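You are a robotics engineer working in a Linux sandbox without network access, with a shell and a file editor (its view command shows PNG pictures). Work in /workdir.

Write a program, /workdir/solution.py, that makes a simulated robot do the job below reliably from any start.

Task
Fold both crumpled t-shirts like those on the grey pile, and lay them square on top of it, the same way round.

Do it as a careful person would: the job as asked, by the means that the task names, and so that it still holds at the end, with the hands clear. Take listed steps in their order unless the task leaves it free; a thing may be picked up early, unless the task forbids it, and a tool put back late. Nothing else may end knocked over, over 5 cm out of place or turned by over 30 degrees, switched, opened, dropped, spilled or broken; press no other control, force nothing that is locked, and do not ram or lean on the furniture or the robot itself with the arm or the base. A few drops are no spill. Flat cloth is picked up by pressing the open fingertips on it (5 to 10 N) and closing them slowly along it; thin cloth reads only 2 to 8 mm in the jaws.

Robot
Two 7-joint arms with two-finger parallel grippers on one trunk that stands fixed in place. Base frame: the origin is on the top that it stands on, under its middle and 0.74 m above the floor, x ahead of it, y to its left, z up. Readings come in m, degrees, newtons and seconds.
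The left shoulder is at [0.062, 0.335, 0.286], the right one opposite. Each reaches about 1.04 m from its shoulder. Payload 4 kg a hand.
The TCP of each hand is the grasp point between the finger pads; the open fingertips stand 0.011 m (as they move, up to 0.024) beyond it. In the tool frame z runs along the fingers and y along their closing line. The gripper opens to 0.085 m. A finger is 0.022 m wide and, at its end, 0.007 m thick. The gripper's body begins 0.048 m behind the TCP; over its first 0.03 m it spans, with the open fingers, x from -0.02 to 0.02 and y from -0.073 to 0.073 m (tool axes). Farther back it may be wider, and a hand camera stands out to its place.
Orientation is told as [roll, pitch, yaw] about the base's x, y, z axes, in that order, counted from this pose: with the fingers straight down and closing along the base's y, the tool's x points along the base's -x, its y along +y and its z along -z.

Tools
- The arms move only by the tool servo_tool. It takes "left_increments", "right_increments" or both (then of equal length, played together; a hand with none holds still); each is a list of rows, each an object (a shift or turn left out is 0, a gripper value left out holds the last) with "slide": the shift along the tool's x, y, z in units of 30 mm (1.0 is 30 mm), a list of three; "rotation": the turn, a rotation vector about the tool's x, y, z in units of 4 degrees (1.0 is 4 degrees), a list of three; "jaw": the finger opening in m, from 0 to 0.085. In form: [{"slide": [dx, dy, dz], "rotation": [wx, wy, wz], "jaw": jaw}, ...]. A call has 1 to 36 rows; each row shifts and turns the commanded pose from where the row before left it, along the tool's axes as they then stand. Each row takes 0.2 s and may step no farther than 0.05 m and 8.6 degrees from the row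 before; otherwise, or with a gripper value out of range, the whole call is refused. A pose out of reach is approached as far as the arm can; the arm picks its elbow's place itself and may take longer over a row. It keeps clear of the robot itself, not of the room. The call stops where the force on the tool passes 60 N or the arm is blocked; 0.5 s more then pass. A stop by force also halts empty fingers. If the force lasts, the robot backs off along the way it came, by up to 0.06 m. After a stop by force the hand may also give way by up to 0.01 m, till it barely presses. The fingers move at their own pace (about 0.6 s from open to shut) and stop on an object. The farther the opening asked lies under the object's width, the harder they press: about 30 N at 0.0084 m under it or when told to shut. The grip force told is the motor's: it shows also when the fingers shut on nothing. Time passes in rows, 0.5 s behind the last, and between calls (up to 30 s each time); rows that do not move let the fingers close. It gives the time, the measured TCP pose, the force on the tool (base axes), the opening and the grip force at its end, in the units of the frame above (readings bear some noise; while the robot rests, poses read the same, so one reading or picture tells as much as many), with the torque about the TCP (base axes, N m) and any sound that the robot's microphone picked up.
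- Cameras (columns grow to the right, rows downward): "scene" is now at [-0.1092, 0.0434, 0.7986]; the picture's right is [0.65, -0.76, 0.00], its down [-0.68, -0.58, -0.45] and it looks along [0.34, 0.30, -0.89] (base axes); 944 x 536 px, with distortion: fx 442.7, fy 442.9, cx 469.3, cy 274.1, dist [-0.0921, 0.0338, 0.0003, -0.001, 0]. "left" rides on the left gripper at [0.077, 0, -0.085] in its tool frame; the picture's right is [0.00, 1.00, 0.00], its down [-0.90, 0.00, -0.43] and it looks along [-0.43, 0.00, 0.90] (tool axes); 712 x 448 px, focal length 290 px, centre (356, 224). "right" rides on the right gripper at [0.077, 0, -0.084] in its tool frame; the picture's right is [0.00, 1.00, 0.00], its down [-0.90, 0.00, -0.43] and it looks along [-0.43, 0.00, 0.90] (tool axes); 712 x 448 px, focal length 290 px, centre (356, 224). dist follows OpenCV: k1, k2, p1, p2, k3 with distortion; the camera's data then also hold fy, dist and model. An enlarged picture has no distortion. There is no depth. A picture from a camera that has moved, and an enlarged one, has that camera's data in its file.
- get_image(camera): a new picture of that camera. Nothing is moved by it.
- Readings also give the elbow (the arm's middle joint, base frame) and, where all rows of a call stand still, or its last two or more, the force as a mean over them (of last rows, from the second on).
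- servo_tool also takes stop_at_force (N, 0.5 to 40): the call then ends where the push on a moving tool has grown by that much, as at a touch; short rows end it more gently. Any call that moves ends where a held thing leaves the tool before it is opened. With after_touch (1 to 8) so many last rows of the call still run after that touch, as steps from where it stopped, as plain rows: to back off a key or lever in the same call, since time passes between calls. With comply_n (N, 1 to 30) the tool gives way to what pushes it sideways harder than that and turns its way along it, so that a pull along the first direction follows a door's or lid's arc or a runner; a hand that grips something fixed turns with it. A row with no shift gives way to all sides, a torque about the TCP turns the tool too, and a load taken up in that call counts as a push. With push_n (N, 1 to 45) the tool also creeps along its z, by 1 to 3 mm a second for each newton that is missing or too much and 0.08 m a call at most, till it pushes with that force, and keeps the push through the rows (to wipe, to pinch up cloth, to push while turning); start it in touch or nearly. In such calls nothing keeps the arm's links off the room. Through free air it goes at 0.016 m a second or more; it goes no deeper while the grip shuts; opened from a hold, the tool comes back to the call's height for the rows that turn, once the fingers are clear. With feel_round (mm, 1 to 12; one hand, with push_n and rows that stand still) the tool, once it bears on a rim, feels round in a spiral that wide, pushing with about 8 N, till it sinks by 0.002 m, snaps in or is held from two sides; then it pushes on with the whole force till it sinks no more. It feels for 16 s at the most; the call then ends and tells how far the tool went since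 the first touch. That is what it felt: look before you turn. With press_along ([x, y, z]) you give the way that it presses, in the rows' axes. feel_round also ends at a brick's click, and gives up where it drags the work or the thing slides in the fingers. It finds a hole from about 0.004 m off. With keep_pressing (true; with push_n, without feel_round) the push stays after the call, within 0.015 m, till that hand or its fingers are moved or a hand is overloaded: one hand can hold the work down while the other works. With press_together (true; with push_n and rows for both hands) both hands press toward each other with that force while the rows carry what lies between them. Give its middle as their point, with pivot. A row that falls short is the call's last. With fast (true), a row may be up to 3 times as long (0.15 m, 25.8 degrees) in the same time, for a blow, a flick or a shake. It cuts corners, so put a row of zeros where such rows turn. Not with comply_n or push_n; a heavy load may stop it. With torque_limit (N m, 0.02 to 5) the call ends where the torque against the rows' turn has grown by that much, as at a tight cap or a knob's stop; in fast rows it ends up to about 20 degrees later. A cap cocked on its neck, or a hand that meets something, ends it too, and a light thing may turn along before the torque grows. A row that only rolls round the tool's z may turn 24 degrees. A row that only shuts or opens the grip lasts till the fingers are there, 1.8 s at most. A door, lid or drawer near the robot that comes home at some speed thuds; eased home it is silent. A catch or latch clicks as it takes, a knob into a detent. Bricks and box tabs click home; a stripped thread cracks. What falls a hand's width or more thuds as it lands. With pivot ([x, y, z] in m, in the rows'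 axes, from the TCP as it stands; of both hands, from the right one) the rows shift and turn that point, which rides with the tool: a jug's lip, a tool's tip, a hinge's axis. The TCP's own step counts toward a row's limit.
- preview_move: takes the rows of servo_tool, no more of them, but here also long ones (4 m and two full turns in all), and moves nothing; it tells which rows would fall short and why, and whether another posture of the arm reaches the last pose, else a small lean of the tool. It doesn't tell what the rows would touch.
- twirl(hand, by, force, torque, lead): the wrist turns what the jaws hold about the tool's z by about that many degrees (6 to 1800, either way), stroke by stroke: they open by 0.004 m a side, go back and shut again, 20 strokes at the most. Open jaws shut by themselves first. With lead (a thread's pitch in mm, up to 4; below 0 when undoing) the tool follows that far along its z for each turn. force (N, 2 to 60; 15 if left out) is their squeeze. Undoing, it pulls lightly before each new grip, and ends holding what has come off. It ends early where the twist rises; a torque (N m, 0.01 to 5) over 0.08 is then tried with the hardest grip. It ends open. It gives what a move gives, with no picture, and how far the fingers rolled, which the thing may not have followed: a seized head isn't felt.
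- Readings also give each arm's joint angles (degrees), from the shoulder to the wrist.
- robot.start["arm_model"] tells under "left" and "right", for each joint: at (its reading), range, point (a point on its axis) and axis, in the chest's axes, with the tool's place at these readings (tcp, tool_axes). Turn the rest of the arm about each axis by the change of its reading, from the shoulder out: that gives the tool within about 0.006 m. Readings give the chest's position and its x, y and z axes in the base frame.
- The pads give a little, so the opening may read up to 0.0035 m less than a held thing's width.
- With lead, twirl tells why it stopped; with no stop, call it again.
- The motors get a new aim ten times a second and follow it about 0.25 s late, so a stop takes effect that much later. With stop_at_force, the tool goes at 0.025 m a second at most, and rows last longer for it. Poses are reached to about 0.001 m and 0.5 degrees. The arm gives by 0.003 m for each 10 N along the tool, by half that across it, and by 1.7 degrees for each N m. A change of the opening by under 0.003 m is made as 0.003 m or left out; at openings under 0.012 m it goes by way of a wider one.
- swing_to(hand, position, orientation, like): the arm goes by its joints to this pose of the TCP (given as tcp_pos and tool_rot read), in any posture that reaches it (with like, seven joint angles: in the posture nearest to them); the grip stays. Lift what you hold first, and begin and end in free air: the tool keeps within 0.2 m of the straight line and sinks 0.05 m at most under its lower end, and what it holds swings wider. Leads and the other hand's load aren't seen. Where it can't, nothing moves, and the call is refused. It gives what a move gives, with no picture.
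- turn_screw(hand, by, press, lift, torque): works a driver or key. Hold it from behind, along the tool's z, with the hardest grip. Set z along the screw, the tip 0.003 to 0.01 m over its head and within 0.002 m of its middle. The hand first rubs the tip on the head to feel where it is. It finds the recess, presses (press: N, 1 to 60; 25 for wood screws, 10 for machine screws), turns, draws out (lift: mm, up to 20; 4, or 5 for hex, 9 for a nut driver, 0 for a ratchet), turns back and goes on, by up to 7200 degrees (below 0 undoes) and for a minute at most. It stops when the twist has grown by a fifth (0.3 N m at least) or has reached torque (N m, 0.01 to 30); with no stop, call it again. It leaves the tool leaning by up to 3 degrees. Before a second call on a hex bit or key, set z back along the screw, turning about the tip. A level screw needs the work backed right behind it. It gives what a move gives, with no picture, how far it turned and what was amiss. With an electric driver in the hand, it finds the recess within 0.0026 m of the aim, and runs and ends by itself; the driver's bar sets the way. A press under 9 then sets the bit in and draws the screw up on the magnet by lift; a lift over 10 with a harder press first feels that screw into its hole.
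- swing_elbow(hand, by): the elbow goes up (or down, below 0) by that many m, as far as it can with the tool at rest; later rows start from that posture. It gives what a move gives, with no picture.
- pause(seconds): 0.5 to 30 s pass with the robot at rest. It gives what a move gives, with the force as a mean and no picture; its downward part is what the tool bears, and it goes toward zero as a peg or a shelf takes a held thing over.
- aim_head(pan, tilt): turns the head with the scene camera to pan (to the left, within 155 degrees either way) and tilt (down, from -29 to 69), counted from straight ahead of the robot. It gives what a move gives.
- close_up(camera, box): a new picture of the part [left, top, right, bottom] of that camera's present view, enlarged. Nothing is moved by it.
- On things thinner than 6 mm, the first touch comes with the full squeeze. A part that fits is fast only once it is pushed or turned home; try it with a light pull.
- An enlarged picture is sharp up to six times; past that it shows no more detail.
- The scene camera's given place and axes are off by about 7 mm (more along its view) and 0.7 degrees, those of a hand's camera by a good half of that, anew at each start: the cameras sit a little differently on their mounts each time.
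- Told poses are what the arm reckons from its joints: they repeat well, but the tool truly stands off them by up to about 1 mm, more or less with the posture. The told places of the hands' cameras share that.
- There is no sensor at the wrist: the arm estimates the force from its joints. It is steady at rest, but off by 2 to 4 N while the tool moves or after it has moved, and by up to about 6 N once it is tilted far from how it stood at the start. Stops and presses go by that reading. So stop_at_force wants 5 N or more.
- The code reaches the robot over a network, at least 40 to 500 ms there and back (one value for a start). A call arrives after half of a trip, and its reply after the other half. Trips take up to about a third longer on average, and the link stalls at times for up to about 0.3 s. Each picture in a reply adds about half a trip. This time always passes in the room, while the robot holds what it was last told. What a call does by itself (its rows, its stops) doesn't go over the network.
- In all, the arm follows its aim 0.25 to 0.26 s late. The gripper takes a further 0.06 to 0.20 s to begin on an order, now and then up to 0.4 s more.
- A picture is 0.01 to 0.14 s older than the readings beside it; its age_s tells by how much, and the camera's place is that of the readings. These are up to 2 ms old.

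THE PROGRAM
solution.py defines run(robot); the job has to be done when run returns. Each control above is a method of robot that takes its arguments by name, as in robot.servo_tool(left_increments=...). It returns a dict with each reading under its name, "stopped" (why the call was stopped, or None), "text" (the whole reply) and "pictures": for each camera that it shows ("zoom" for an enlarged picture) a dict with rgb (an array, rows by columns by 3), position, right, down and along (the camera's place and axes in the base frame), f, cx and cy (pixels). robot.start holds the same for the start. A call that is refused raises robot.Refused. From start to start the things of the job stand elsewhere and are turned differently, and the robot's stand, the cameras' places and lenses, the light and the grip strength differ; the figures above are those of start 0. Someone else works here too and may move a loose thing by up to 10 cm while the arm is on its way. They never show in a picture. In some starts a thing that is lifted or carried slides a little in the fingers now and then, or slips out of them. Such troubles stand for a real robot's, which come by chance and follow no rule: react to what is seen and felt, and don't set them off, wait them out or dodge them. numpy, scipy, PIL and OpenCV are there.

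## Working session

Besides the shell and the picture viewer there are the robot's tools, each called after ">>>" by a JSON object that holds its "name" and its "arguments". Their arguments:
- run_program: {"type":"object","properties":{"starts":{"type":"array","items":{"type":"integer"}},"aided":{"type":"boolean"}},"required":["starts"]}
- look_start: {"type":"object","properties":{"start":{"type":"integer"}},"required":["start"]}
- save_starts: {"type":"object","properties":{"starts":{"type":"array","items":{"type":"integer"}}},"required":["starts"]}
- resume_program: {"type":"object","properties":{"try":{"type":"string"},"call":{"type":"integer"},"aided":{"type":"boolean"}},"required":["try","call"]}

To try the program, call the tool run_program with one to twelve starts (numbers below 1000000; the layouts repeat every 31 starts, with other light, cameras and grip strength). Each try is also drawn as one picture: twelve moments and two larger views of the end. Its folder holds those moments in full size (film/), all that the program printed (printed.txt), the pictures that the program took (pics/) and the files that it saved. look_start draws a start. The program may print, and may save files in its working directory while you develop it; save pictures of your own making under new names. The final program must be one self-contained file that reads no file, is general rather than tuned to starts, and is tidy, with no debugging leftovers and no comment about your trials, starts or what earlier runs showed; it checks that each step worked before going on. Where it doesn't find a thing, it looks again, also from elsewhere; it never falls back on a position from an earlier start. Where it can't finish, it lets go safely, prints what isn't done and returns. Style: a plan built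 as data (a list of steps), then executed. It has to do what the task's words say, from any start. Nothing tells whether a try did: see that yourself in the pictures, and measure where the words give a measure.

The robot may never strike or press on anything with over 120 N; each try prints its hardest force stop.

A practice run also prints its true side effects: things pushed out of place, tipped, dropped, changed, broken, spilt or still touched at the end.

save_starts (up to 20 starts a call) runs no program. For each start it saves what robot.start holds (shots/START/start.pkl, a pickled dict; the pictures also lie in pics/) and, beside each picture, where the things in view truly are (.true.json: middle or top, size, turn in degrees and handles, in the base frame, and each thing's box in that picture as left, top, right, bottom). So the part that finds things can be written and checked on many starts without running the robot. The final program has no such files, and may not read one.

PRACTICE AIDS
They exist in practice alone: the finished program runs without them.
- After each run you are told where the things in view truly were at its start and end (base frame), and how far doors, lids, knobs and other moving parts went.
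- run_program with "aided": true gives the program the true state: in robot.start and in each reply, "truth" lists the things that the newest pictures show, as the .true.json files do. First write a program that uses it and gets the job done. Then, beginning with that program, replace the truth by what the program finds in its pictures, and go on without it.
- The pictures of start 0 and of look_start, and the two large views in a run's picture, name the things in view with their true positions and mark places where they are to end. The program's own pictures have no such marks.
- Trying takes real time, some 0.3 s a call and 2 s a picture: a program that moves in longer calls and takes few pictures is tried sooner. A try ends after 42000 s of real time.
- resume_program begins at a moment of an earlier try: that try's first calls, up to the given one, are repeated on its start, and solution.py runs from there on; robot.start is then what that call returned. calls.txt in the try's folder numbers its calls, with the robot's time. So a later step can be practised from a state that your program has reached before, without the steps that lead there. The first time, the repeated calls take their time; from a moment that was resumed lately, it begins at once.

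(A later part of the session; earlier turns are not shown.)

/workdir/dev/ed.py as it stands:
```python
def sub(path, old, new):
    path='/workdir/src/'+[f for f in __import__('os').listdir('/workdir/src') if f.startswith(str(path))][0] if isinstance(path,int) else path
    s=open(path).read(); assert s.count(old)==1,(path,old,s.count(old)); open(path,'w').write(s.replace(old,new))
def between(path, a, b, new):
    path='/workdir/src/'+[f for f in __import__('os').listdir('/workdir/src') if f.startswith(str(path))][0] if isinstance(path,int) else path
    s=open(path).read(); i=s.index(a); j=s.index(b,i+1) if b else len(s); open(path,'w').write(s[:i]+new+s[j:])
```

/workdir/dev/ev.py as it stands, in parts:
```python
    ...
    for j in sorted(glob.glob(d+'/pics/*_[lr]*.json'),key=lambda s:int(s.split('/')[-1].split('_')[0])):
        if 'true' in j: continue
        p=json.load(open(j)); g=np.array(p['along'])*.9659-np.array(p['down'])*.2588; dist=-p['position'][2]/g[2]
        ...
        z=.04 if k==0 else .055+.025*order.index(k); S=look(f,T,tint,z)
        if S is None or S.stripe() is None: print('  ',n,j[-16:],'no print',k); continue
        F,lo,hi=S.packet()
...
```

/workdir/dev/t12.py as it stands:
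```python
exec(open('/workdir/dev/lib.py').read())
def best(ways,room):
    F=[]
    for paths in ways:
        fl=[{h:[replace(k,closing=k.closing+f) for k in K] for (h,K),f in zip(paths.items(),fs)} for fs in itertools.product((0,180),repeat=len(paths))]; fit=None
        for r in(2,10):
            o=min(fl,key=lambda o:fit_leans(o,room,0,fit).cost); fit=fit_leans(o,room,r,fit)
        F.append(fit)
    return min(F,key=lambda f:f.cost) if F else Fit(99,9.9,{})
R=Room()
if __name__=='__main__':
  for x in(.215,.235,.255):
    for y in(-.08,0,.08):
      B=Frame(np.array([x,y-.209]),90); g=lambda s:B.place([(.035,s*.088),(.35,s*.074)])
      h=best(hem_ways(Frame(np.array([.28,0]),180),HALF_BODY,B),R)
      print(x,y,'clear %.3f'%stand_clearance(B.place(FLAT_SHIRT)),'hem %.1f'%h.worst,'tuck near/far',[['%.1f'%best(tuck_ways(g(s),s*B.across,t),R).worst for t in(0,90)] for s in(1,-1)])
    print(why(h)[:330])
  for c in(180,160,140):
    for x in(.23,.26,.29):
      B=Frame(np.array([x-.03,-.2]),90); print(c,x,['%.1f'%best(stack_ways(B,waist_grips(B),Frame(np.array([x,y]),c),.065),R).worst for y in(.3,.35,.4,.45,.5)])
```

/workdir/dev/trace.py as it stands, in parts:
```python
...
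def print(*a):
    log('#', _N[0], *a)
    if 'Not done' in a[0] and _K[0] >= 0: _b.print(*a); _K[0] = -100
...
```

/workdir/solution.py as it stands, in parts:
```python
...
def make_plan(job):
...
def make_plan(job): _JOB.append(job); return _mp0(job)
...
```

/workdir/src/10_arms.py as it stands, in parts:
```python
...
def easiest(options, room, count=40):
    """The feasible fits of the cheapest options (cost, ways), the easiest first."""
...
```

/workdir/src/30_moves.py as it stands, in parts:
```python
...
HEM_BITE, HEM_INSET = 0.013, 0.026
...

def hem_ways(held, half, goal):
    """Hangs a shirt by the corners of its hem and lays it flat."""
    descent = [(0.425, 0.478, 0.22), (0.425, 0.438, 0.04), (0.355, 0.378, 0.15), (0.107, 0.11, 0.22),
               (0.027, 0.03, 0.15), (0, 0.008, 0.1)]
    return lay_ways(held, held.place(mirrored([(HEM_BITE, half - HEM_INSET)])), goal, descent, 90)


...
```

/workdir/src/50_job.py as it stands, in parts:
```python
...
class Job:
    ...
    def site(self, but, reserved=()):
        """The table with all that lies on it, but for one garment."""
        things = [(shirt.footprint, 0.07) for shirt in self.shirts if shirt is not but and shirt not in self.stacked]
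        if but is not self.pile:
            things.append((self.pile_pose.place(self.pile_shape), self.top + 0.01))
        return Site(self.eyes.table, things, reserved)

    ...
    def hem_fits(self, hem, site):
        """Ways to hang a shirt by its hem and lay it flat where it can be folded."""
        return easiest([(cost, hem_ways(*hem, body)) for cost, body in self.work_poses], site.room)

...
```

```bash
cd /workdir && export OMP_NUM_THREADS=1; sed -i "s/print('  ',n,j\[-16:\],'no print',k); continue/continue/" dev/ev.py; python3 dev/ev.py '041*' '044*' | grep -v "pile moved"; python3 dev/ev.py '044*' '046*' >/dev/null
```

```text
 106 t size 188x224 edges fold,collar   5  -9 sides  -5   4 out   4   8 print   5 turn 0
 106 r size 184x222 edges fold,collar   1  -4 sides -11   5 out   5   6 print  13 turn 3
 123 t size 184x225 edges fold,collar   4  -8 sides  -1  -4 out   3   7 print -11 turn 2
 130 t size 178x224 edges fold,collar   0  -5 sides  -7   0 out   8   4 print  16 turn 8
 162 t size 195x218 edges fold,collar  -1  -9 sides   4   2 out   4   7 print   7 turn 4
 162 r size 194x206 edges fold,collar   1 -24 sides   5   0 out   6   4 print   8 turn 5
  45 t size 178x218 edges fold,collar  -3  -8 sides  -6  -4 out   7   1 print   2 turn -0
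  45 r size 186x204 edges fold,collar  -4 -20 sides -11   9 out   5   4 print  10 turn -0
  52 t size 198x222 edges fold,collar  -1  -6 sides   1   8 out   6   6 print   2 turn -1
  52 r size 179x221 edges fold,collar -10   4 sides  -5  -5 out   3   4 print   0 turn 2
  63 t size 209x234 edges fold,collar   5   1 sides  17   4 out   8  10 print  -8 turn -1
  63 r size 198x217 edges fold,collar  -2 -10 sides  15  -6 out  10   2 print  -4 turn 1
  70 t size 194x217 edges fold,collar  -1 -10 sides  -6  11 out   5  13 print   3 turn -1
  70 r size 206x210 edges fold,collar  -5 -13 sides   3  15 out   7  13 print   8 turn 1
  74 t size 217x228 edges fold,collar   4  -3 sides   8  18 out   8  12 print   0 turn 3
  74 r size 187x216 edges fold,collar   2 -14 sides  -1  -2 out   3   2 print   1 turn 1
  84 t size 187x219 edges fold,collar  -3  -7 sides   3  -5 out   8   4 print   2 turn -0
  84 r size 192x214 edges fold,collar  -6 -10 sides  -3   7 out   4   9 print   6 turn 5
  91 t size 187x230 edges fold,collar   3  -2 sides   1  -2 out   2   0 print   4 turn 2
  91 r size 175x218 edges fold,collar   2 -13 sides -10  -2 out   3   2 print   0 turn -3
  98 t size 208x227 edges fold,collar   0   0 sides  17   2 out  14   4 print  -4 turn 2
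  98 r size 193x223 edges fold,collar   2  -7 sides   2   2 out   7   3 print  -5 turn 1
 129 t size 193x242 edges fold,collar   8   6 sides  12  -8 out  11   3 print   5 turn 1
 129 r size 195x233 edges fold,collar   8  -3 sides   6   0 out   7   5 print  -2 turn 1
 154 t size 207x227 edges fold,collar   0   1 sides   7  10 out  12  14 print  -2 turn 2
 154 r size 191x218 edges fold,collar   4 -12 sides  -5   7 out   4   8 print  -3 turn 0
 161 t size 205x222 edges fold,collar   2  -7 sides  22  -7 out  16   3 print  -1 turn 4
 161 t size 170x233 edges fold,collar   5  -4 sides -13  -2 out   4   6 print  -2 turn -1
 193 t size 200x221 edges fold,collar  -1  -7 sides   6   4 out  10   9 print   3 turn 2
  64 t size 191x228 edges fold,collar  -1  -1 sides   7  -4 out   9   2 print   4 turn 3
  64 r size 167x210 edges fold,collar  -1 -16 sides -11 -12 out   3   3 print   0 turn 5
  66 t size 199x224 edges fold,collar   6 -11 sides  10   0 out   9   5 print   3 turn 1
  66 r size 183x212 edges fold,collar   5 -23 sides   2  -5 out   3   3 print  -4 turn 3
  71 t size 195x235 edges fold,collar   7  -1 sides  -2   8 out   4   8 print  -2 turn 1
  71 r size 190x227 edges fold,collar   1  -2 sides   7  -6 out   5   1 print  -3 turn -3
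  72 t size 204x219 edges fold,collar  -1  -8 sides  15  -1 out  17   4 print   6 turn -2
  80 t size 190x228 edges fold,collar  -3   3 sides   4  -2 out   6  11 print  -6 turn -3
  80 r size 201x221 edges fold,collar  -1  -5 sides   3   8 out   5  18 print   0 turn 7
  88 t size 197x227 edges fold,collar   2  -1 sides   1   7 out   3   5 print   3 turn 4
  88 r size 180x220 edges fold,collar  -2  -7 sides  -6  -3 out   4   2 print  -3 turn 1
  89 t size 198x227 edges fold,collar   1   1 sides   0   9 out   5   7 print  -5 turn 4
  90 t size 194x232 edges fold,collar  -3   7 sides   1   4 out   7   7 print  -9 turn -1
  90 r size 178x217 edges fold,collar  -5  -3 sides  -5  -7 out   2   4 print  -2 turn 1
```

View /workdir/dev/a.png

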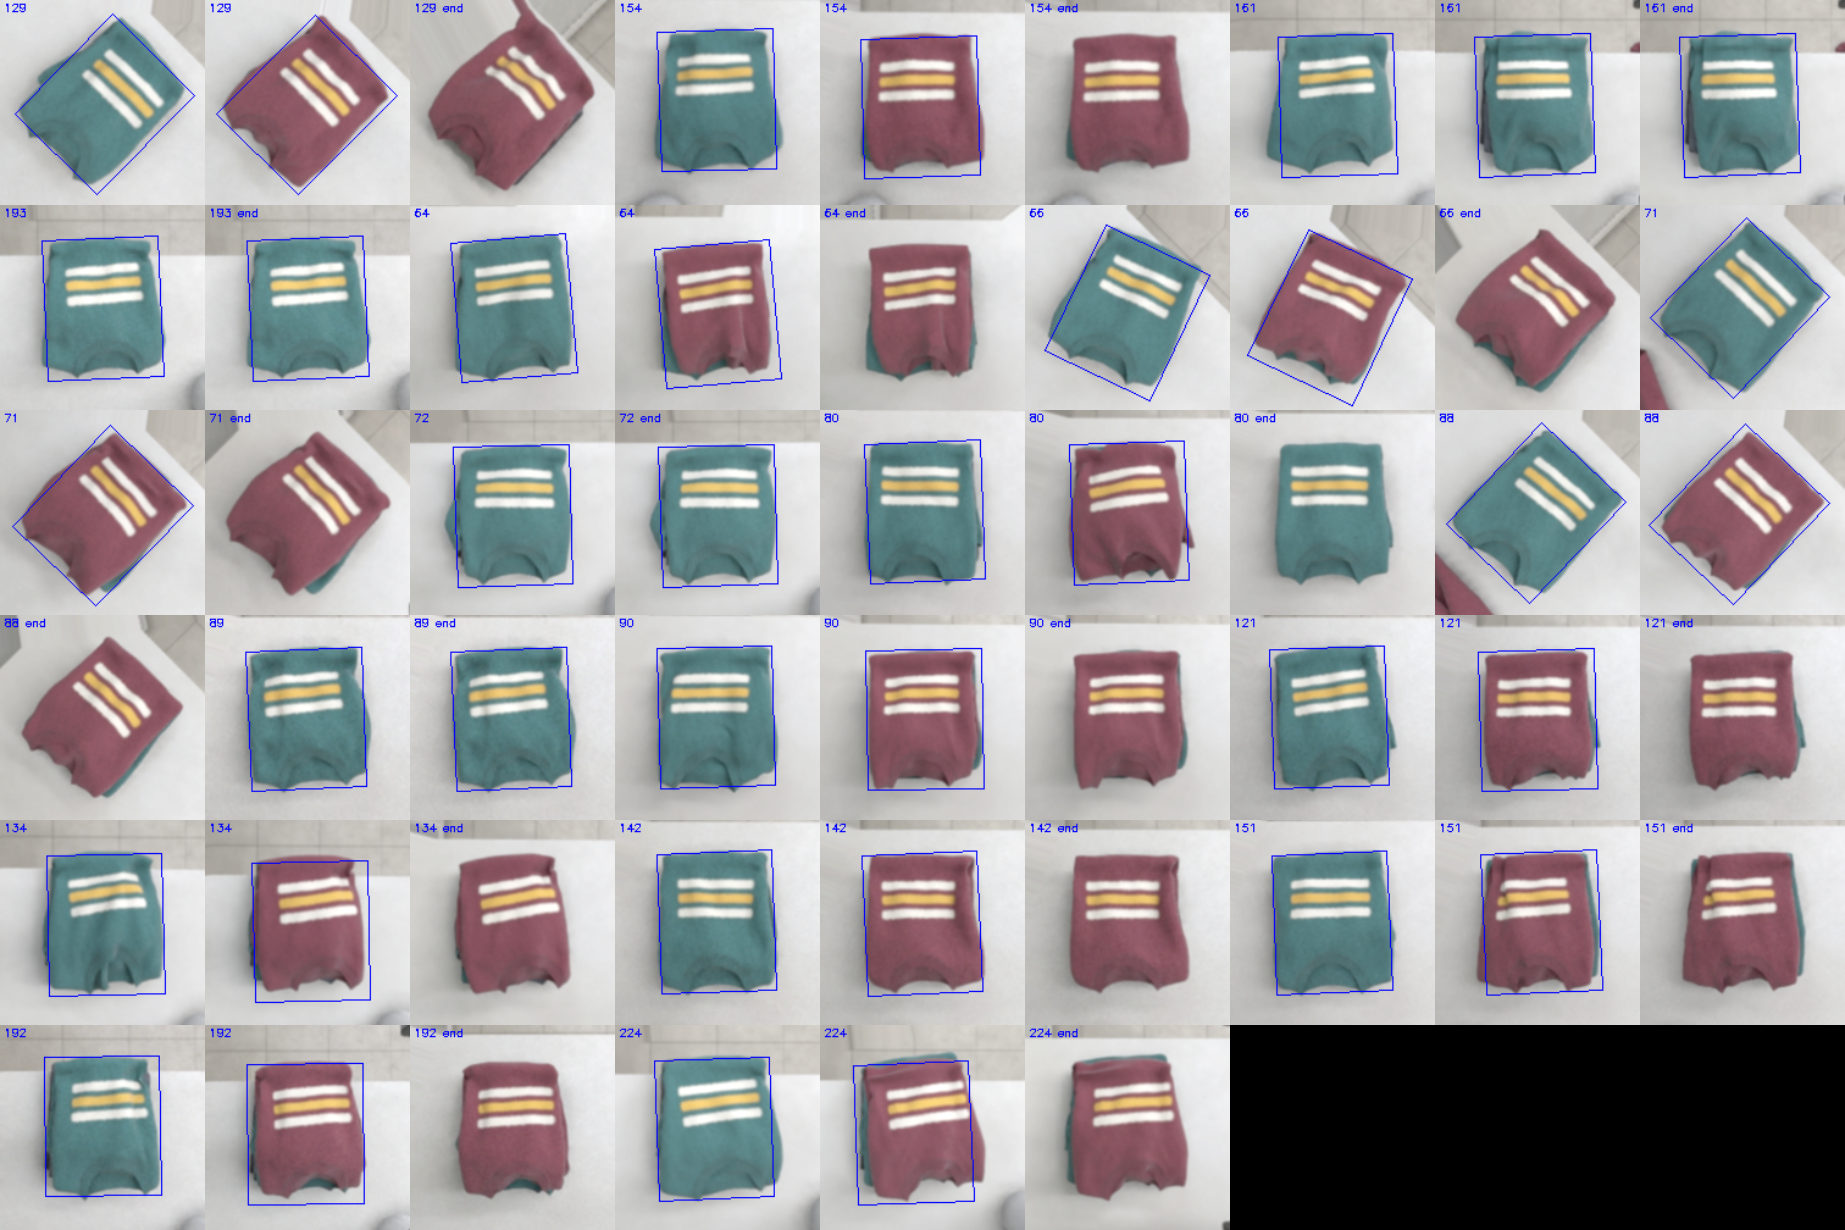

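```bash
cd /workdir && export OMP_NUM_THREADS=1; python3 - <<'E'
exec(open('dev/ed.py').read())
sub(30,"def hem_ways(held, half, goal):","def hem_ways(held, half, goal, splay=90):")
sub(30,"half - HEM_INSET)])), goal, descent, 90)","half - HEM_INSET)])), goal, descent, splay)")
sub(50,"""        return easiest([(cost, hem_ways(*hem, body)) for cost, body in self.work_poses], site.room)""",
"""        return easiest([(cost + abs(splay - 90) / 2, hem_ways(*hem, body, splay))
                        for cost, body in self.work_poses for splay in (90, 65, 115)], site.room)""")
E
cat src/*.py > /tmp/s.py; python3 - <<'E'
import ast,re,collections
s=open('/tmp/s.py').read(); t=ast.parse(s); words=collections.Counter(re.findall(r'\w+',s))
names={n.name for n in ast.walk(t) if isinstance(n,(ast.FunctionDef,ast.ClassDef))}|{n.id for n in ast.walk(t) if isinstance(n,ast.Name) and isinstance(n.ctx,ast.Store)}|{n.attr for n in ast.walk(t) if isinstance(n,ast.Attribute) and isinstance(n.ctx,ast.Store)}
print([n for n in names if words[n]<2], max(map(len,s.split('\n'))))
for f in ast.walk(t):
    if isinstance(f,ast.FunctionDef):
        st={n.id for n in ast.walk(f) if isinstance(n,ast.Name) and isinstance(n.ctx,ast.Store)}|{a.arg for a in f.args.args}; ld={n.id for n in ast.walk(f) if isinstance(n,ast.Name) and isinstance(n.ctx,ast.Load)}
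        if st-ld-{'_','self'}: print(f.name,st-ld)
E
(Q=1 timeout 500 python3 dev/mock.py 28,1 > /tmp/m1 2>&1 &) ; Q=1 timeout 500 python3 dev/mock.py 0,12,22 > /tmp/m2 2>&1; sleep 5; cat /tmp/m1 /tmp/m2
```

```text
['run'] 120
28 129s 248 stac 12/0.6~l~l~l~l[0.33 0.19] | stac 13/0.6~l~l~l[0.33 0.19] 0.004 left 1 stac END
1 187s 260 haul 9/0.9~l[0.36 0.25][0.56 0.72] -0.173 left 2 haul END
0 173s 291 haul 8/0.7~l[-0.22  0.33][-0.22  0.91] | haul 9/1.0~l[0.26 0.57][ 0.23 -0.2 ] -0.087 right 3 stac END
12 131s 278 slee 9/0.6~r g121 r0.34 | hem 6/0.7~r c210[0.32 0.06] | ends 3/0.4~r g-45 r0.31 -0.101 right 3 hem  END
22 159s 286 haul 21/0.7~l[-0.16  0.93][-0.16  0.35] | haul 4/0.3~l[ 0.21 -0.17][0.21 0.41] | haul 30/0.9~l[ 0.21 -0.21][0.21 0.37] -0.179 right 3 slee END
```

```bash
cd /workdir && cat src/*.py > solution.py && python3 -m py_compile solution.py && rm -rf __pycache__ && cp -r src bak/src_047 && md5sum solution.py && head -14 solution.py
```

```text
55fd93dd098b155d20f01e4da2c3ddc1  solution.py
import itertools
from dataclasses import dataclass, field, replace

import cv2
import numpy as np
from scipy import ndimage
from scipy.spatial import cKDTree
from scipy.spatial.transform import Rotation

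HANDS = ("left", "right")
UP = np.array([0.0, 0.0, 1.0])


class Setback(Exception):
```

```bash
cd /workdir && cat > src/00_head.py <<'E'
"""Folds two crumpled t-shirts and lays them on the grey pile, the same way round as those in it.

Each shirt is hung up and trailed out till it lies flat and face up. Both hands then fold its sides under, lift it
across its middle and lay it, doubled, on the pile. A pile that only one hand can reach is slid nearer for that,
and back to its place afterwards. The steps are listed in make_plan.

Lengths are in m and angles in degrees, in the robot's base frame. A hand's place is that of its fingertips.
"""
E
cat src/*.py > solution.py && python3 -m py_compile solution.py && rm -rf __pycache__ && cp src/00_head.py bak/src_047/ && md5sum solution.py && awk 'length>120' solution.py | wc -l && grep -n "open(\|pickle\|truth" solution.py; df -h . | tail -1
```

```text
9151a20bb5b371c79acd6496b6070bbf  solution.py
0
774:    def is_open(self, body, side):
1637:        return (body is not None and all(sighting.is_open(body, side) for side in (-1, 1))
/dev/vda        252G  7.8G   74G  10% /
```

>>> {"name": "run_program", "arguments": {"starts": [310,311,313,318,321,322,323,326,329,332,335,339]}}

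```text
start 310: the program ran to its end; ended at 3070 s after 1025 calls; force stops 0; side effects: none; picture: runs/047_start310/film.png
truly, at the start (base frame, m): red t-shirt middle [0.301, -0.028, 0.026], its own corners (two of the hem, then the upper outer ends) [[0.284, -0.02, 0.001], [0.316, -0.079, 0.001], [0.336, -0.116, 0.005], [0.238, 0.049, 0.001]], the middle of its top edge [0.297, -0.143, 0.001], 24% lying open; teal t-shirt middle [0.303, 0.621, 0.026], its own corners (two of the hem, then the upper outer ends) [[0.314, 0.605, 0.001], [0.316, 0.672, 0.001], [0.317, 0.715, 0.005], [0.319, 0.523, 0.001]], the middle of its top edge [0.364, 0.718, 0.001], 24% lying open
truly, at the end (base frame, m): red t-shirt middle [0.296, 0.937, 0.08], its own corners (two of the hem, then the upper outer ends) [[0.227, 0.9, 0.068], [0.224, 1.009, 0.062], [0.237, 0.929, 0.084], [0.257, 0.9, 0.086]], the middle of its top edge [0.197, 0.937, 0.047], 27% lying open; teal t-shirt middle [0.309, 0.934, 0.056], its own corners (two of the hem, then the upper outer ends) [[0.249, 0.9, 0.052], [0.25, 0.983, 0.049], [0.277, 0.93, 0.06], [0.255, 0.94, 0.045]], the middle of its top edge [0.205, 0.933, 0.043], 26% lying open
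Setback in 'check the second shirt on the pile': the second shirt does not match the pile's edges
Setback in 'have the second shirt on the table': the fingers did not catch the cloth
Setback in 'check the second shirt on the pile': the second shirt sticks out at a side
Setback in 'have the second shirt on the table': the fingers did not catch the cloth
Not done well: the second shirt does not match the pile's edges

start 311: the program ran to its end; ended at 1040 s after 375 calls; force stops 0; side effects: none; picture: runs/047_start311/film.png
truly, at the start (base frame, m): red t-shirt middle [0.108, -0.145, 0.026], its own corners (two of the hem, then the upper outer ends) [[0.107, -0.126, 0.001], [0.068, -0.181, 0.001], [0.043, -0.215, 0.005], [0.149, -0.055, 0.001]], the middle of its top edge [0.003, -0.191, 0.001], 24% lying open; teal t-shirt middle [0.5, 0.221, 0.026], its own corners (two of the hem, then the upper outer ends) [[0.507, 0.203, 0.001], [0.527, 0.267, 0.001], [0.539, 0.307, 0.005], [0.489, 0.122, 0.001]], the middle of its top edge [0.585, 0.298, 0.001], 24% lying open
truly, at the end (base frame, m): red t-shirt middle [0.724, 0.447, 0.084], its own corners (two of the hem, then the upper outer ends) [[0.661, 0.476, 0.071], [0.692, 0.501, 0.071], [0.698, 0.493, 0.078], [0.682, 0.436, 0.087]], the middle of its top edge [0.66, 0.508, 0.047], 25% lying open; teal t-shirt middle [0.729, 0.448, 0.055], its own corners (two of the hem, then the upper outer ends) [[0.676, 0.468, 0.047], [0.742, 0.523, 0.051], [0.691, 0.484, 0.053], [0.723, 0.463, 0.052]], the middle of its top edge [0.646, 0.532, 0.044], 28% lying open; folded grey t-shirt middle [0.713, 0.454, 0.031], turned 45.0 degrees; folded grey t-shirt middle [0.718, 0.458, 0.01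], turned 44.0 degrees

start 313: the program ran to its end; ended at 1153 s after 413 calls; force stops 0; side effects: none; picture: runs/047_start313/film.png
truly, at the start (base frame, m): red t-shirt middle [0.263, 0.067, 0.026], its own corners (two of the hem, then the upper outer ends) [[0.258, 0.085, 0.001], [0.23, 0.024, 0.001], [0.213, -0.014, 0.005], [0.286, 0.163, 0.001]], the middle of its top edge [0.169, 0.001, 0.001], 24% lying open; teal t-shirt middle [0.72, 0.417, 0.026], its own corners (two of the hem, then the upper outer ends) [[0.719, 0.398, 0.001], [0.764, 0.448, 0.001], [0.792, 0.48, 0.005], [0.67, 0.332, 0.001]], the middle of its top edge [0.83, 0.452, 0.001], 24% lying open
truly, at the end (base frame, m): red t-shirt middle [0.934, 0.663, 0.081], its own corners (two of the hem, then the upper outer ends) [[0.848, 0.677, 0.073], [0.918, 0.722, 0.072], [0.911, 0.711, 0.071], [0.92, 0.707, 0.087]], the middle of its top edge [0.854, 0.741, 0.049], 27% lying open; teal t-shirt middle [0.931, 0.653, 0.055], its own corners (two of the hem, then the upper outer ends) [[0.862, 0.655, 0.058], [0.908, 0.725, 0.049], [0.909, 0.694, 0.055], [0.91, 0.673, 0.065]], the middle of its top edge [0.852, 0.732, 0.047], 27% lying open

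start 318: the program ran to its end; ended at 1679 s after 558 calls; force stops 0; side effects: none; picture: runs/047_start318/film.png
truly, at the start (base frame, m): red t-shirt middle [0.304, -0.029, 0.026], its own corners (two of the hem, then the upper outer ends) [[0.285, -0.029, 0.001], [0.336, -0.072, 0.001], [0.368, -0.099, 0.005], [0.218, 0.019, 0.001]], the middle of its top edge [0.341, -0.138, 0.001], 24% lying open; teal t-shirt middle [0.317, 0.561, 0.026], its own corners (two of the hem, then the upper outer ends) [[0.332, 0.55, 0.001], [0.312, 0.614, 0.001], [0.298, 0.654, 0.005], [0.365, 0.475, 0.001]], the middle of its top edge [0.341, 0.673, 0.001], 23% lying open
truly, at the end (base frame, m): red t-shirt middle [0.293, 0.881, 0.082], its own corners (two of the hem, then the upper outer ends) [[0.213, 0.849, 0.063], [0.218, 0.919, 0.068], [0.244, 0.851, 0.093], [0.244, 0.862, 0.084]], the middle of its top edge [0.191, 0.876, 0.057], 25% lying open; teal t-shirt middle [0.3, 0.873, 0.056], its own corners (two of the hem, then the upper outer ends) [[0.245, 0.857, 0.045], [0.262, 0.916, 0.059], [0.245, 0.862, 0.062], [0.257, 0.863, 0.047]], the middle of its top edge [0.187, 0.873, 0.044], 27% lying open

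start 321: the program ran to its end; ended at 1409 s after 473 calls; force stops 0; side effects: none; picture: runs/047_start321/film.png
truly, at the start (base frame, m): red t-shirt middle [0.286, -0.028, 0.026], its own corners (two of the hem, then the upper outer ends) [[0.283, -0.009, 0.001], [0.249, -0.067, 0.001], [0.228, -0.103, 0.005], [0.317, 0.066, 0.001]], the middle of its top edge [0.185, -0.084, 0.001], 24% lying open; teal t-shirt middle [0.744, 0.447, 0.026], its own corners (two of the hem, then the upper outer ends) [[0.748, 0.429, 0.001], [0.778, 0.489, 0.001], [0.797, 0.527, 0.005], [0.718, 0.352, 0.001]], the middle of its top edge [0.841, 0.51, 0.001], 24% lying open
truly, at the end (base frame, m): red t-shirt middle [0.927, 0.657, 0.081], its own corners (two of the hem, then the upper outer ends) [[0.84, 0.686, 0.073], [0.913, 0.739, 0.074], [0.899, 0.693, 0.09], [0.91, 0.696, 0.071]], the middle of its top edge [0.858, 0.729, 0.051], 26% lying open; teal t-shirt middle [0.929, 0.655, 0.054], its own corners (two of the hem, then the upper outer ends) [[0.844, 0.686, 0.045], [0.924, 0.735, 0.056], [0.879, 0.691, 0.046], [0.879, 0.666, 0.062]], the middle of its top edge [0.851, 0.736, 0.043], 27% lying open

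start 322: the program ran to its end; ended at 1258 s after 428 calls; force stops 0; side effects: none; picture: runs/047_start322/film.png
truly, at the start (base frame, m): red t-shirt middle [0.224, -0.011, 0.026], its own corners (two of the hem, then the upper outer ends) [[0.222, 0.008, 0.001], [0.185, -0.047, 0.001], [0.161, -0.082, 0.005], [0.262, 0.081, 0.001]], the middle of its top edge [0.12, -0.06, 0.001], 24% lying open; teal t-shirt middle [0.615, 0.413, 0.026], its own corners (two of the hem, then the upper outer ends) [[0.615, 0.394, 0.001], [0.658, 0.446, 0.001], [0.685, 0.478, 0.005], [0.568, 0.327, 0.001]], the middle of its top edge [0.724, 0.452, 0.001], 24% lying open; folded grey t-shirt middle [0.851, 0.598, 0.031], turned 46.0 degrees; folded grey t-shirt middle [0.858, 0.603, 0.01], turned 44.0 degrees
truly, at the end (base frame, m): red t-shirt middle [0.869, 0.587, 0.081], its own corners (two of the hem, then the upper outer ends) [[0.796, 0.607, 0.065], [0.874, 0.67, 0.08], [0.84, 0.636, 0.089], [0.829, 0.607, 0.082]], the middle of its top edge [0.797, 0.663, 0.048], 26% lying open; teal t-shirt middle [0.875, 0.582, 0.054], its own corners (two of the hem, then the upper outer ends) [[0.789, 0.597, 0.046], [0.852, 0.672, 0.046], [0.833, 0.634, 0.047], [0.865, 0.63, 0.055]], the middle of its top edge [0.804, 0.669, 0.043], 26% lying open

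start 323: the program ran to its end; ended at 1755 s after 469 calls; force stops 0; side effects: none; picture: runs/047_start323/film.png
truly, at the start (base frame, m): red t-shirt middle [0.258, -0.068, 0.026], its own corners (two of the hem, then the upper outer ends) [[0.24, -0.063, 0.001], [0.28, -0.117, 0.001], [0.306, -0.15, 0.005], [0.184, -0.003, 0.001]], the middle of its top edge [0.272, -0.182, 0.001], 24% lying open; teal t-shirt middle [0.182, 0.589, 0.026], its own corners (two of the hem, then the upper outer ends) [[0.194, 0.575, 0.001], [0.192, 0.642, 0.001], [0.19, 0.684, 0.005], [0.204, 0.493, 0.001]], the middle of its top edge [0.237, 0.69, 0.001], 24% lying open
truly, at the end (base frame, m): red t-shirt middle [0.24, 0.872, 0.081], its own corners (two of the hem, then the upper outer ends) [[0.164, 0.828, 0.062], [0.172, 0.909, 0.062], [0.186, 0.885, 0.066], [0.171, 0.864, 0.062]], the middle of its top edge [0.134, 0.893, 0.048], 28% lying open; teal t-shirt middle [0.251, 0.876, 0.055], its own corners (two of the hem, then the upper outer ends) [[0.163, 0.826, 0.049], [0.224, 0.933, 0.059], [0.181, 0.84, 0.059], [0.196, 0.864, 0.045]], the middle of its top edge [0.141, 0.871, 0.044], 26% lying open
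Setback in 'make room for the first shirt': the arms find no way to make the move
Setback in 'make room for the first shirt': the arms find no way to make the move
Setback in 'spread the second shirt': the arms find no way to make the move
Setback in 'spread the second shirt': the arms find no way to make the move

start 326: the program ran to its end; ended at 1084 s after 380 calls; force stops 0; side effects: none; picture: runs/047_start326/film.png
truly, at the start (base frame, m): red t-shirt middle [0.245, 0.043, 0.026], its own corners (two of the hem, then the upper outer ends) [[0.245, 0.062, 0.001], [0.203, 0.009, 0.001], [0.177, -0.024, 0.005], [0.29, 0.131, 0.001]], the middle of its top edge [0.138, 0.001, 0.001], 24% lying open; teal t-shirt middle [0.768, 0.434, 0.026], its own corners (two of the hem, then the upper outer ends) [[0.773, 0.416, 0.001], [0.799, 0.478, 0.001], [0.815, 0.517, 0.005], [0.749, 0.337, 0.001]], the middle of its top edge [0.86, 0.503, 0.001], 24% lying open
truly, at the end (base frame, m): red t-shirt middle [0.927, 0.654, 0.083], its own corners (two of the hem, then the upper outer ends) [[0.827, 0.666, 0.06], [0.886, 0.714, 0.07], [0.892, 0.697, 0.075], [0.9, 0.663, 0.076]], the middle of its top edge [0.863, 0.713, 0.047], 25% lying open; teal t-shirt middle [0.935, 0.657, 0.055], its own corners (two of the hem, then the upper outer ends) [[0.852, 0.675, 0.048], [0.915, 0.706, 0.047], [0.861, 0.683, 0.056], [0.89, 0.66, 0.05]], the middle of its top edge [0.852, 0.739, 0.043], 28% lying open

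start 329: the program ran to its end; ended at 1237 s after 407 calls; force stops 0; side effects: none; picture: runs/047_start329/film.png
truly, at the start (base frame, m): red t-shirt middle [0.249, -0.259, 0.026], its own corners (two of the hem, then the upper outer ends) [[0.235, -0.247, 0.001], [0.248, -0.313, 0.001], [0.257, -0.354, 0.005], [0.211, -0.168, 0.001]], the middle of its top edge [0.213, -0.368, 0.001], 24% lying open; teal t-shirt middle [0.406, 0.416, 0.026], its own corners (two of the hem, then the upper outer ends) [[0.421, 0.403, 0.001], [0.408, 0.469, 0.001], [0.399, 0.51, 0.005], [0.444, 0.324, 0.001]], the middle of its top edge [0.444, 0.524, 0.001], 24% lying open
truly, at the end (base frame, m): red t-shirt middle [0.34, 0.678, 0.082], its own corners (two of the hem, then the upper outer ends) [[0.261, 0.642, 0.073], [0.27, 0.719, 0.075], [0.292, 0.658, 0.093], [0.313, 0.671, 0.091]], the middle of its top edge [0.25, 0.681, 0.054], 26% lying open; teal t-shirt middle [0.343, 0.682, 0.055], its own corners (two of the hem, then the upper outer ends) [[0.279, 0.654, 0.045], [0.272, 0.726, 0.047], [0.285, 0.705, 0.053], [0.309, 0.651, 0.063]], the middle of its top edge [0.225, 0.686, 0.043], 27% lying open

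start 332: the program ran to its end; ended at 1362 s after 425 calls; force stops 0; side effects: none; picture: runs/047_start332/film.png
truly, at the start (base frame, m): red t-shirt middle [0.185, -0.066, 0.026], its own corners (two of the hem, then the upper outer ends) [[0.169, -0.057, 0.001], [0.194, -0.119, 0.001], [0.21, -0.158, 0.005], [0.131, 0.017, 0.001]], the middle of its top edge [0.169, -0.18, 0.001], 24% lying open; teal t-shirt middle [0.251, 0.553, 0.026], its own corners (two of the hem, then the upper outer ends) [[0.265, 0.541, 0.001], [0.253, 0.607, 0.001], [0.246, 0.648, 0.005], [0.287, 0.461, 0.001]], the middle of its top edge [0.291, 0.661, 0.001], 24% lying open
truly, at the end (base frame, m): red t-shirt middle [0.191, 0.88, 0.082], its own corners (two of the hem, then the upper outer ends) [[0.123, 0.851, 0.052], [0.126, 0.917, 0.058], [0.131, 0.863, 0.079], [0.147, 0.859, 0.073]], the middle of its top edge [0.089, 0.862, 0.046], 26% lying open; teal t-shirt middle [0.21, 0.886, 0.055], its own corners (two of the hem, then the upper outer ends) [[0.136, 0.821, 0.046], [0.161, 0.923, 0.054], [0.161, 0.879, 0.058], [0.205, 0.887, 0.051]], the middle of its top edge [0.099, 0.878, 0.043], 26% lying open

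start 335: the program ran to its end; ended at 1231 s after 383 calls; force stops 0; side effects: none; picture: runs/047_start335/film.png
truly, at the start (base frame, m): red t-shirt middle [0.316, -0.276, 0.026], its own corners (two of the hem, then the upper outer ends) [[0.297, -0.272, 0.001], [0.339, -0.324, 0.001], [0.365, -0.357, 0.005], [0.24, -0.212, 0.001]], the middle of its top edge [0.332, -0.39, 0.001], 24% lying open; teal t-shirt middle [0.35, 0.356, 0.026], its own corners (two of the hem, then the upper outer ends) [[0.365, 0.345, 0.001], [0.347, 0.409, 0.001], [0.334, 0.45, 0.005], [0.396, 0.268, 0.001]], the middle of its top edge [0.378, 0.467, 0.001], 24% lying open
truly, at the end (base frame, m): red t-shirt middle [0.292, 0.625, 0.082], its own corners (two of the hem, then the upper outer ends) [[0.213, 0.571, 0.059], [0.215, 0.667, 0.063], [0.255, 0.622, 0.092], [0.283, 0.637, 0.077]], the middle of its top edge [0.2, 0.628, 0.045], 25% lying open; teal t-shirt middle [0.304, 0.626, 0.055], its own corners (two of the hem, then the upper outer ends) [[0.247, 0.572, 0.046], [0.283, 0.687, 0.061], [0.251, 0.64, 0.043], [0.261, 0.606, 0.045]], the middle of its top edge [0.185, 0.62, 0.043], 28% lying open
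Setback in 'spread the second shirt': the arms find no way to make the move
Setback in 'spread the second shirt': the arms find no way to make the move

start 339: the program ran to its end; ended at 1258 s after 378 calls; force stops 0; side effects: none; picture: runs/047_start339/film.png
truly, at the start (base frame, m): red t-shirt middle [0.098, -0.134, 0.026], its own corners (two of the hem, then the upper outer ends) [[0.094, -0.116, 0.001], [0.064, -0.176, 0.001], [0.046, -0.214, 0.005], [0.123, -0.039, 0.001]], the middle of its top edge [0.002, -0.198, 0.001], 24% lying open; teal t-shirt middle [0.59, 0.272, 0.026], its own corners (two of the hem, then the upper outer ends) [[0.587, 0.253, 0.001], [0.636, 0.299, 0.001], [0.666, 0.328, 0.005], [0.532, 0.191, 0.001]], the middle of its top edge [0.702, 0.298, 0.001], 23% lying open
truly, at the end (base frame, m): red t-shirt middle [0.796, 0.52, 0.085], its own corners (two of the hem, then the upper outer ends) [[0.728, 0.527, 0.077], [0.775, 0.597, 0.066], [0.761, 0.577, 0.069], [0.756, 0.543, 0.088]], the middle of its top edge [0.729, 0.584, 0.046], 25% lying open; teal t-shirt middle [0.799, 0.515, 0.056], its own corners (two of the hem, then the upper outer ends) [[0.714, 0.546, 0.047], [0.792, 0.598, 0.051], [0.746, 0.545, 0.047], [0.778, 0.528, 0.053]], the middle of its top edge [0.715, 0.58, 0.043], 26% lying open; folded grey t-shirt middle [0.783, 0.52, 0.031], turned 46.0 degrees
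```

```bash
cd /workdir; md5sum solution.py; export OMP_NUM_THREADS=1; python3 dev/ev.py '047*'
```

```text
9151a20bb5b371c79acd6496b6070bbf  solution.py
 310 t size 194x214 edges fold,collar   7 -21 sides   0   4 out   5   8 print   4 turn -2
 310 r size 195x203 edges fold,collar   6 -30 sides  -1   7 out   4   8 print   6 turn -3
 310 r size 205x206 edges fold,collar   1 -13 sides  22  -3 out  24   4 print   7 turn -8
 310 r size 203x205 edges fold,collar  -3 -15 sides  21  -4 out  10   4 print   1 turn -5
     pile moved  12   7 turned 3
 311 t size 195x233 edges fold,collar   2   1 sides  11  -3 out   5   2 print   3 turn 0
 311 r size 177x219 edges fold,collar   1 -11 sides  -7  -4 out   2   2 print   5 turn 2
     pile moved  -1   3 turned -1
 313 t size 190x229 edges fold,collar   2  -1 sides  -1   3 out   4   6 print  -2 turn -0
 313 r size 186x223 edges fold,collar   0  -5 sides   2  -4 out   5   3 print  -5 turn -1
     pile moved   6  -1 turned -1
 318 t size 191x223 edges fold,collar  -3  -3 sides  -6   8 out   3   7 print  -2 turn 1
 318 r size 182x206 edges fold,collar   0 -20 sides  -7   1 out   4   3 print   9 turn -0
     pile moved   2  14 turned -1
 321 t size 180x211 edges fold,collar  -9  -9 sides   3 -11 out   9   2 print  -4 turn -1Traceback (most recent call last):
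  File "/workdir/dev/ev.py", line 31, in <module>
    P=F.carrying(under[k]); last=k; home=home or P; final=S
                 ~~~~~^^^
KeyError: 2
```

View /workdir/dev/a.png

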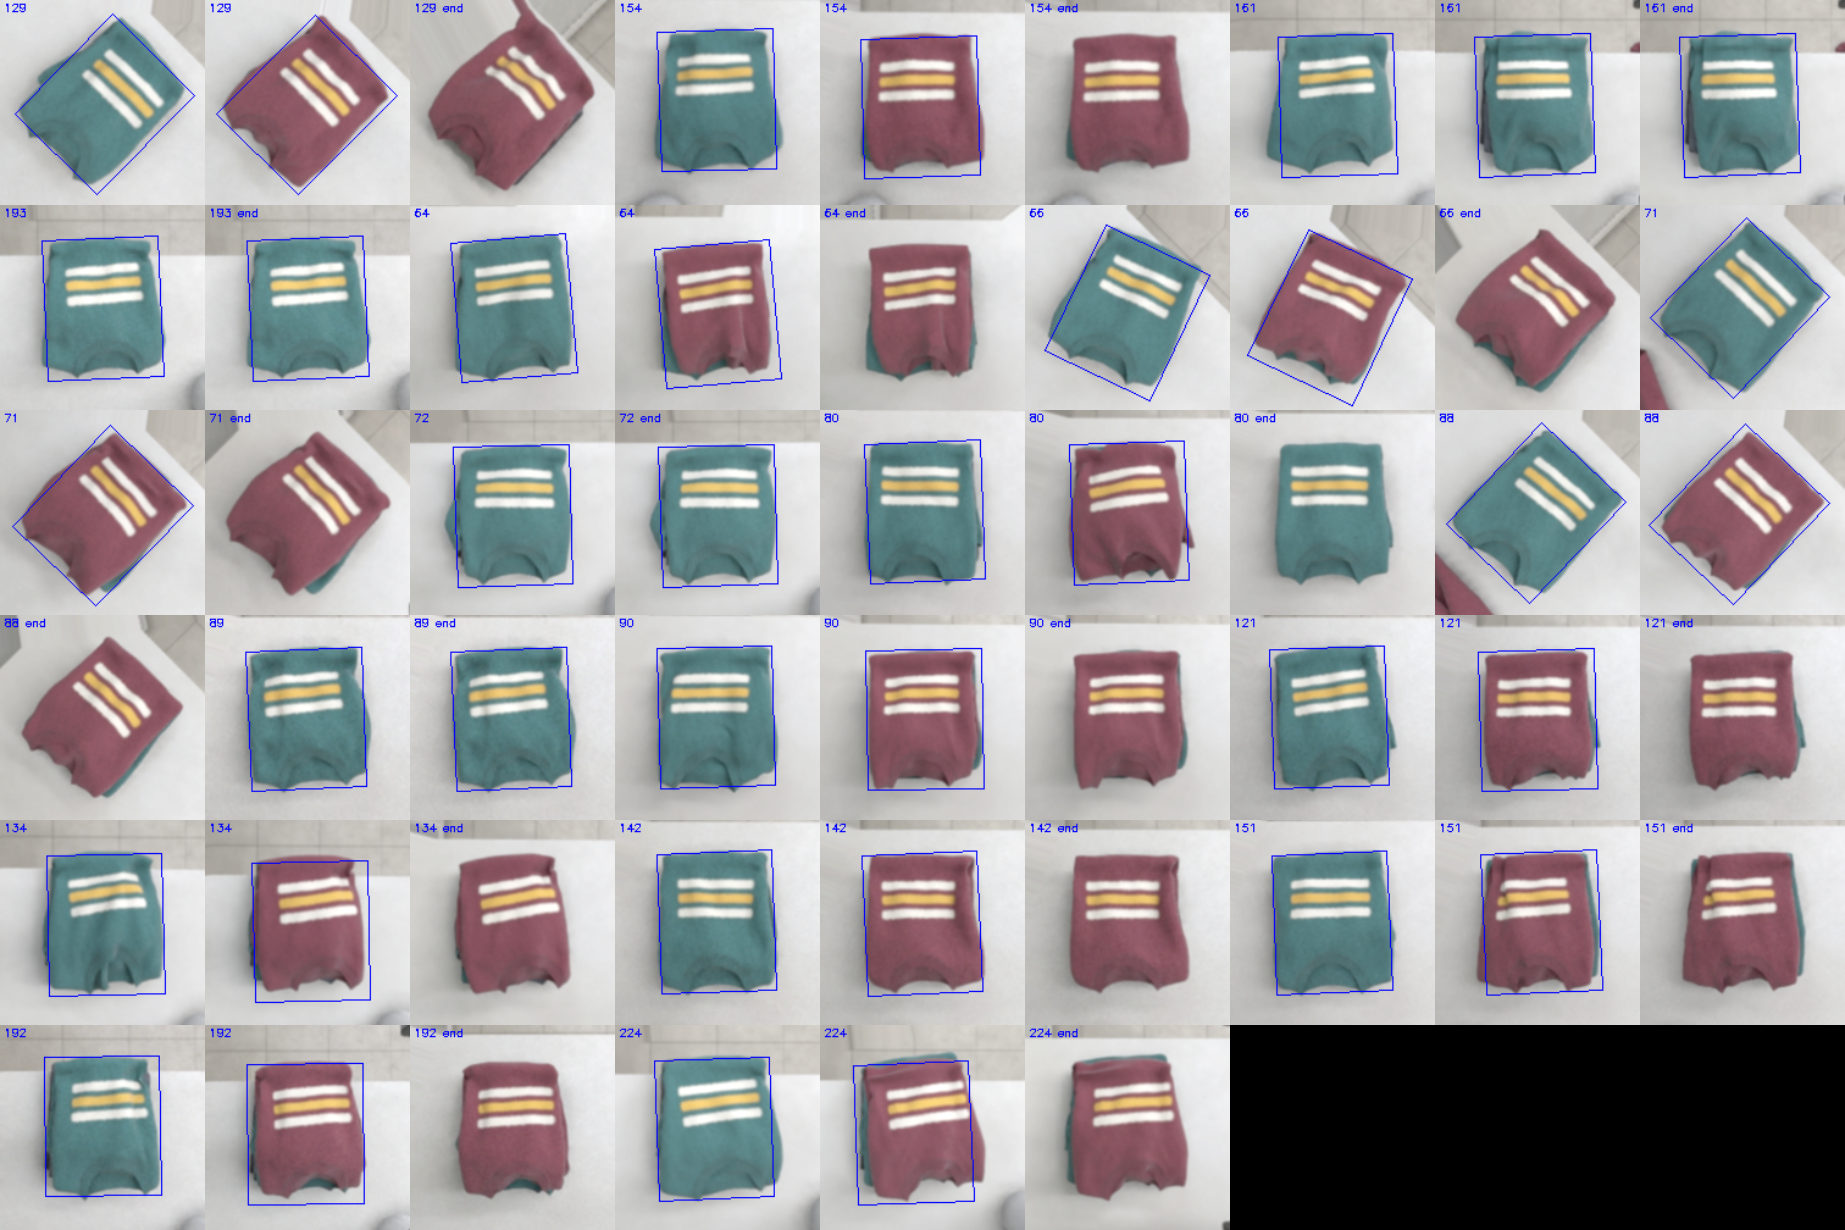

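```bash
cd /workdir && export OMP_NUM_THREADS=1; sed -i "s/if 'true' in j: continue/if 'true' in j or '\/000_' in j: continue/" dev/ev.py; python3 dev/ev.py '047*'
```

```text
 310 t size 194x214 edges fold,collar   7 -21 sides   0   4 out   5   8 print   4 turn -2
 310 r size 195x203 edges fold,collar   6 -30 sides  -1   7 out   4   8 print   6 turn -3
 310 r size 205x206 edges fold,collar   1 -13 sides  22  -3 out  24   4 print   7 turn -8
 310 r size 203x205 edges fold,collar  -3 -15 sides  21  -4 out  10   4 print   1 turn -5
     pile moved  12   7 turned 3
 311 t size 195x233 edges fold,collar   2   1 sides  11  -3 out   5   2 print   3 turn 0
 311 r size 177x219 edges fold,collar   1 -11 sides  -7  -4 out   2   2 print   5 turn 2
     pile moved  -1   3 turned -1
 313 t size 190x229 edges fold,collar   2  -1 sides  -1   3 out   4   6 print  -2 turn -0
 313 r size 186x223 edges fold,collar   0  -5 sides   2  -4 out   5   3 print  -5 turn -1
     pile moved   6  -1 turned -1
 318 t size 191x223 edges fold,collar  -3  -3 sides  -6   8 out   3   7 print  -2 turn 1
 318 r size 182x206 edges fold,collar   0 -20 sides  -7   1 out   4   3 print   9 turn -0
     pile moved   2  14 turned -1
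 321 t size 192x226 edges fold,collar  -1  -2 sides   9  -6 out  10   2 print  -4 turn -1
 321 r size 185x216 edges fold,collar  -4  -8 sides  -1  -2 out   4   7 print   3 turn 1
     pile moved   2  -3 turned 1
 322 t size 180x217 edges fold,collar  -3  -7 sides  -1  -7 out   7   8 print  -8 turn -5
     pile moved -109 -149 turned -0
 323 t size 197x229 edges fold,collar   2  -2 sides   1   9 out   8   8 print  10 turn 4
 323 r size 201x215 edges fold,collar   0 -14 sides   0  12 out   3   9 print   0 turn -4
     pile moved   2  -4 turned -2
 326 t size 190x227 edges fold,collar   1  -3 sides   4  -3 out   2   5 print  -3 turn 2
 326 r size 185x208 edges fold,collar   2 -22 sides  -9   4 out   2  12 print   6 turn 2
     pile moved   8  -3 turned -2
 329 t size 182x221 edges fold,collar   2  -8 sides  -1  -5 out   7   3 print   2 turn -2
 329 r size 192x213 edges fold,collar   0 -13 sides   0   1 out   4   4 print   6 turn 0
     pile moved   2   5 turned -0
 332 t size 184x222 edges fold,collar   1  -7 sides  -1  -4 out   3   4 print   1 turn 1
 332 r size 185x210 edges fold,collar  -1 -11 sides  -5   0 out   1   5 print   4 turn 6
     pile moved   3   3 turned -2
 335 t size 190x224 edges fold,collar  -1  -2 sides   2  -1 out  11   2 print   5 turn 5
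 335 r size 176x208 edges fold,collar  -6 -13 sides  -6  -7 out   6   2 print   8 turn 1
     pile moved   8  -3 turned -1
 339 t size 192x227 edges fold,collar   5  -8 sides  11  -6 out  13   2 print   7 turn 4
 339 r size 179x209 edges fold,collar   0 -20 sides  -2  -7 out   4   3 print   1 turn -2
     pile moved   4  -2 turned -1
```

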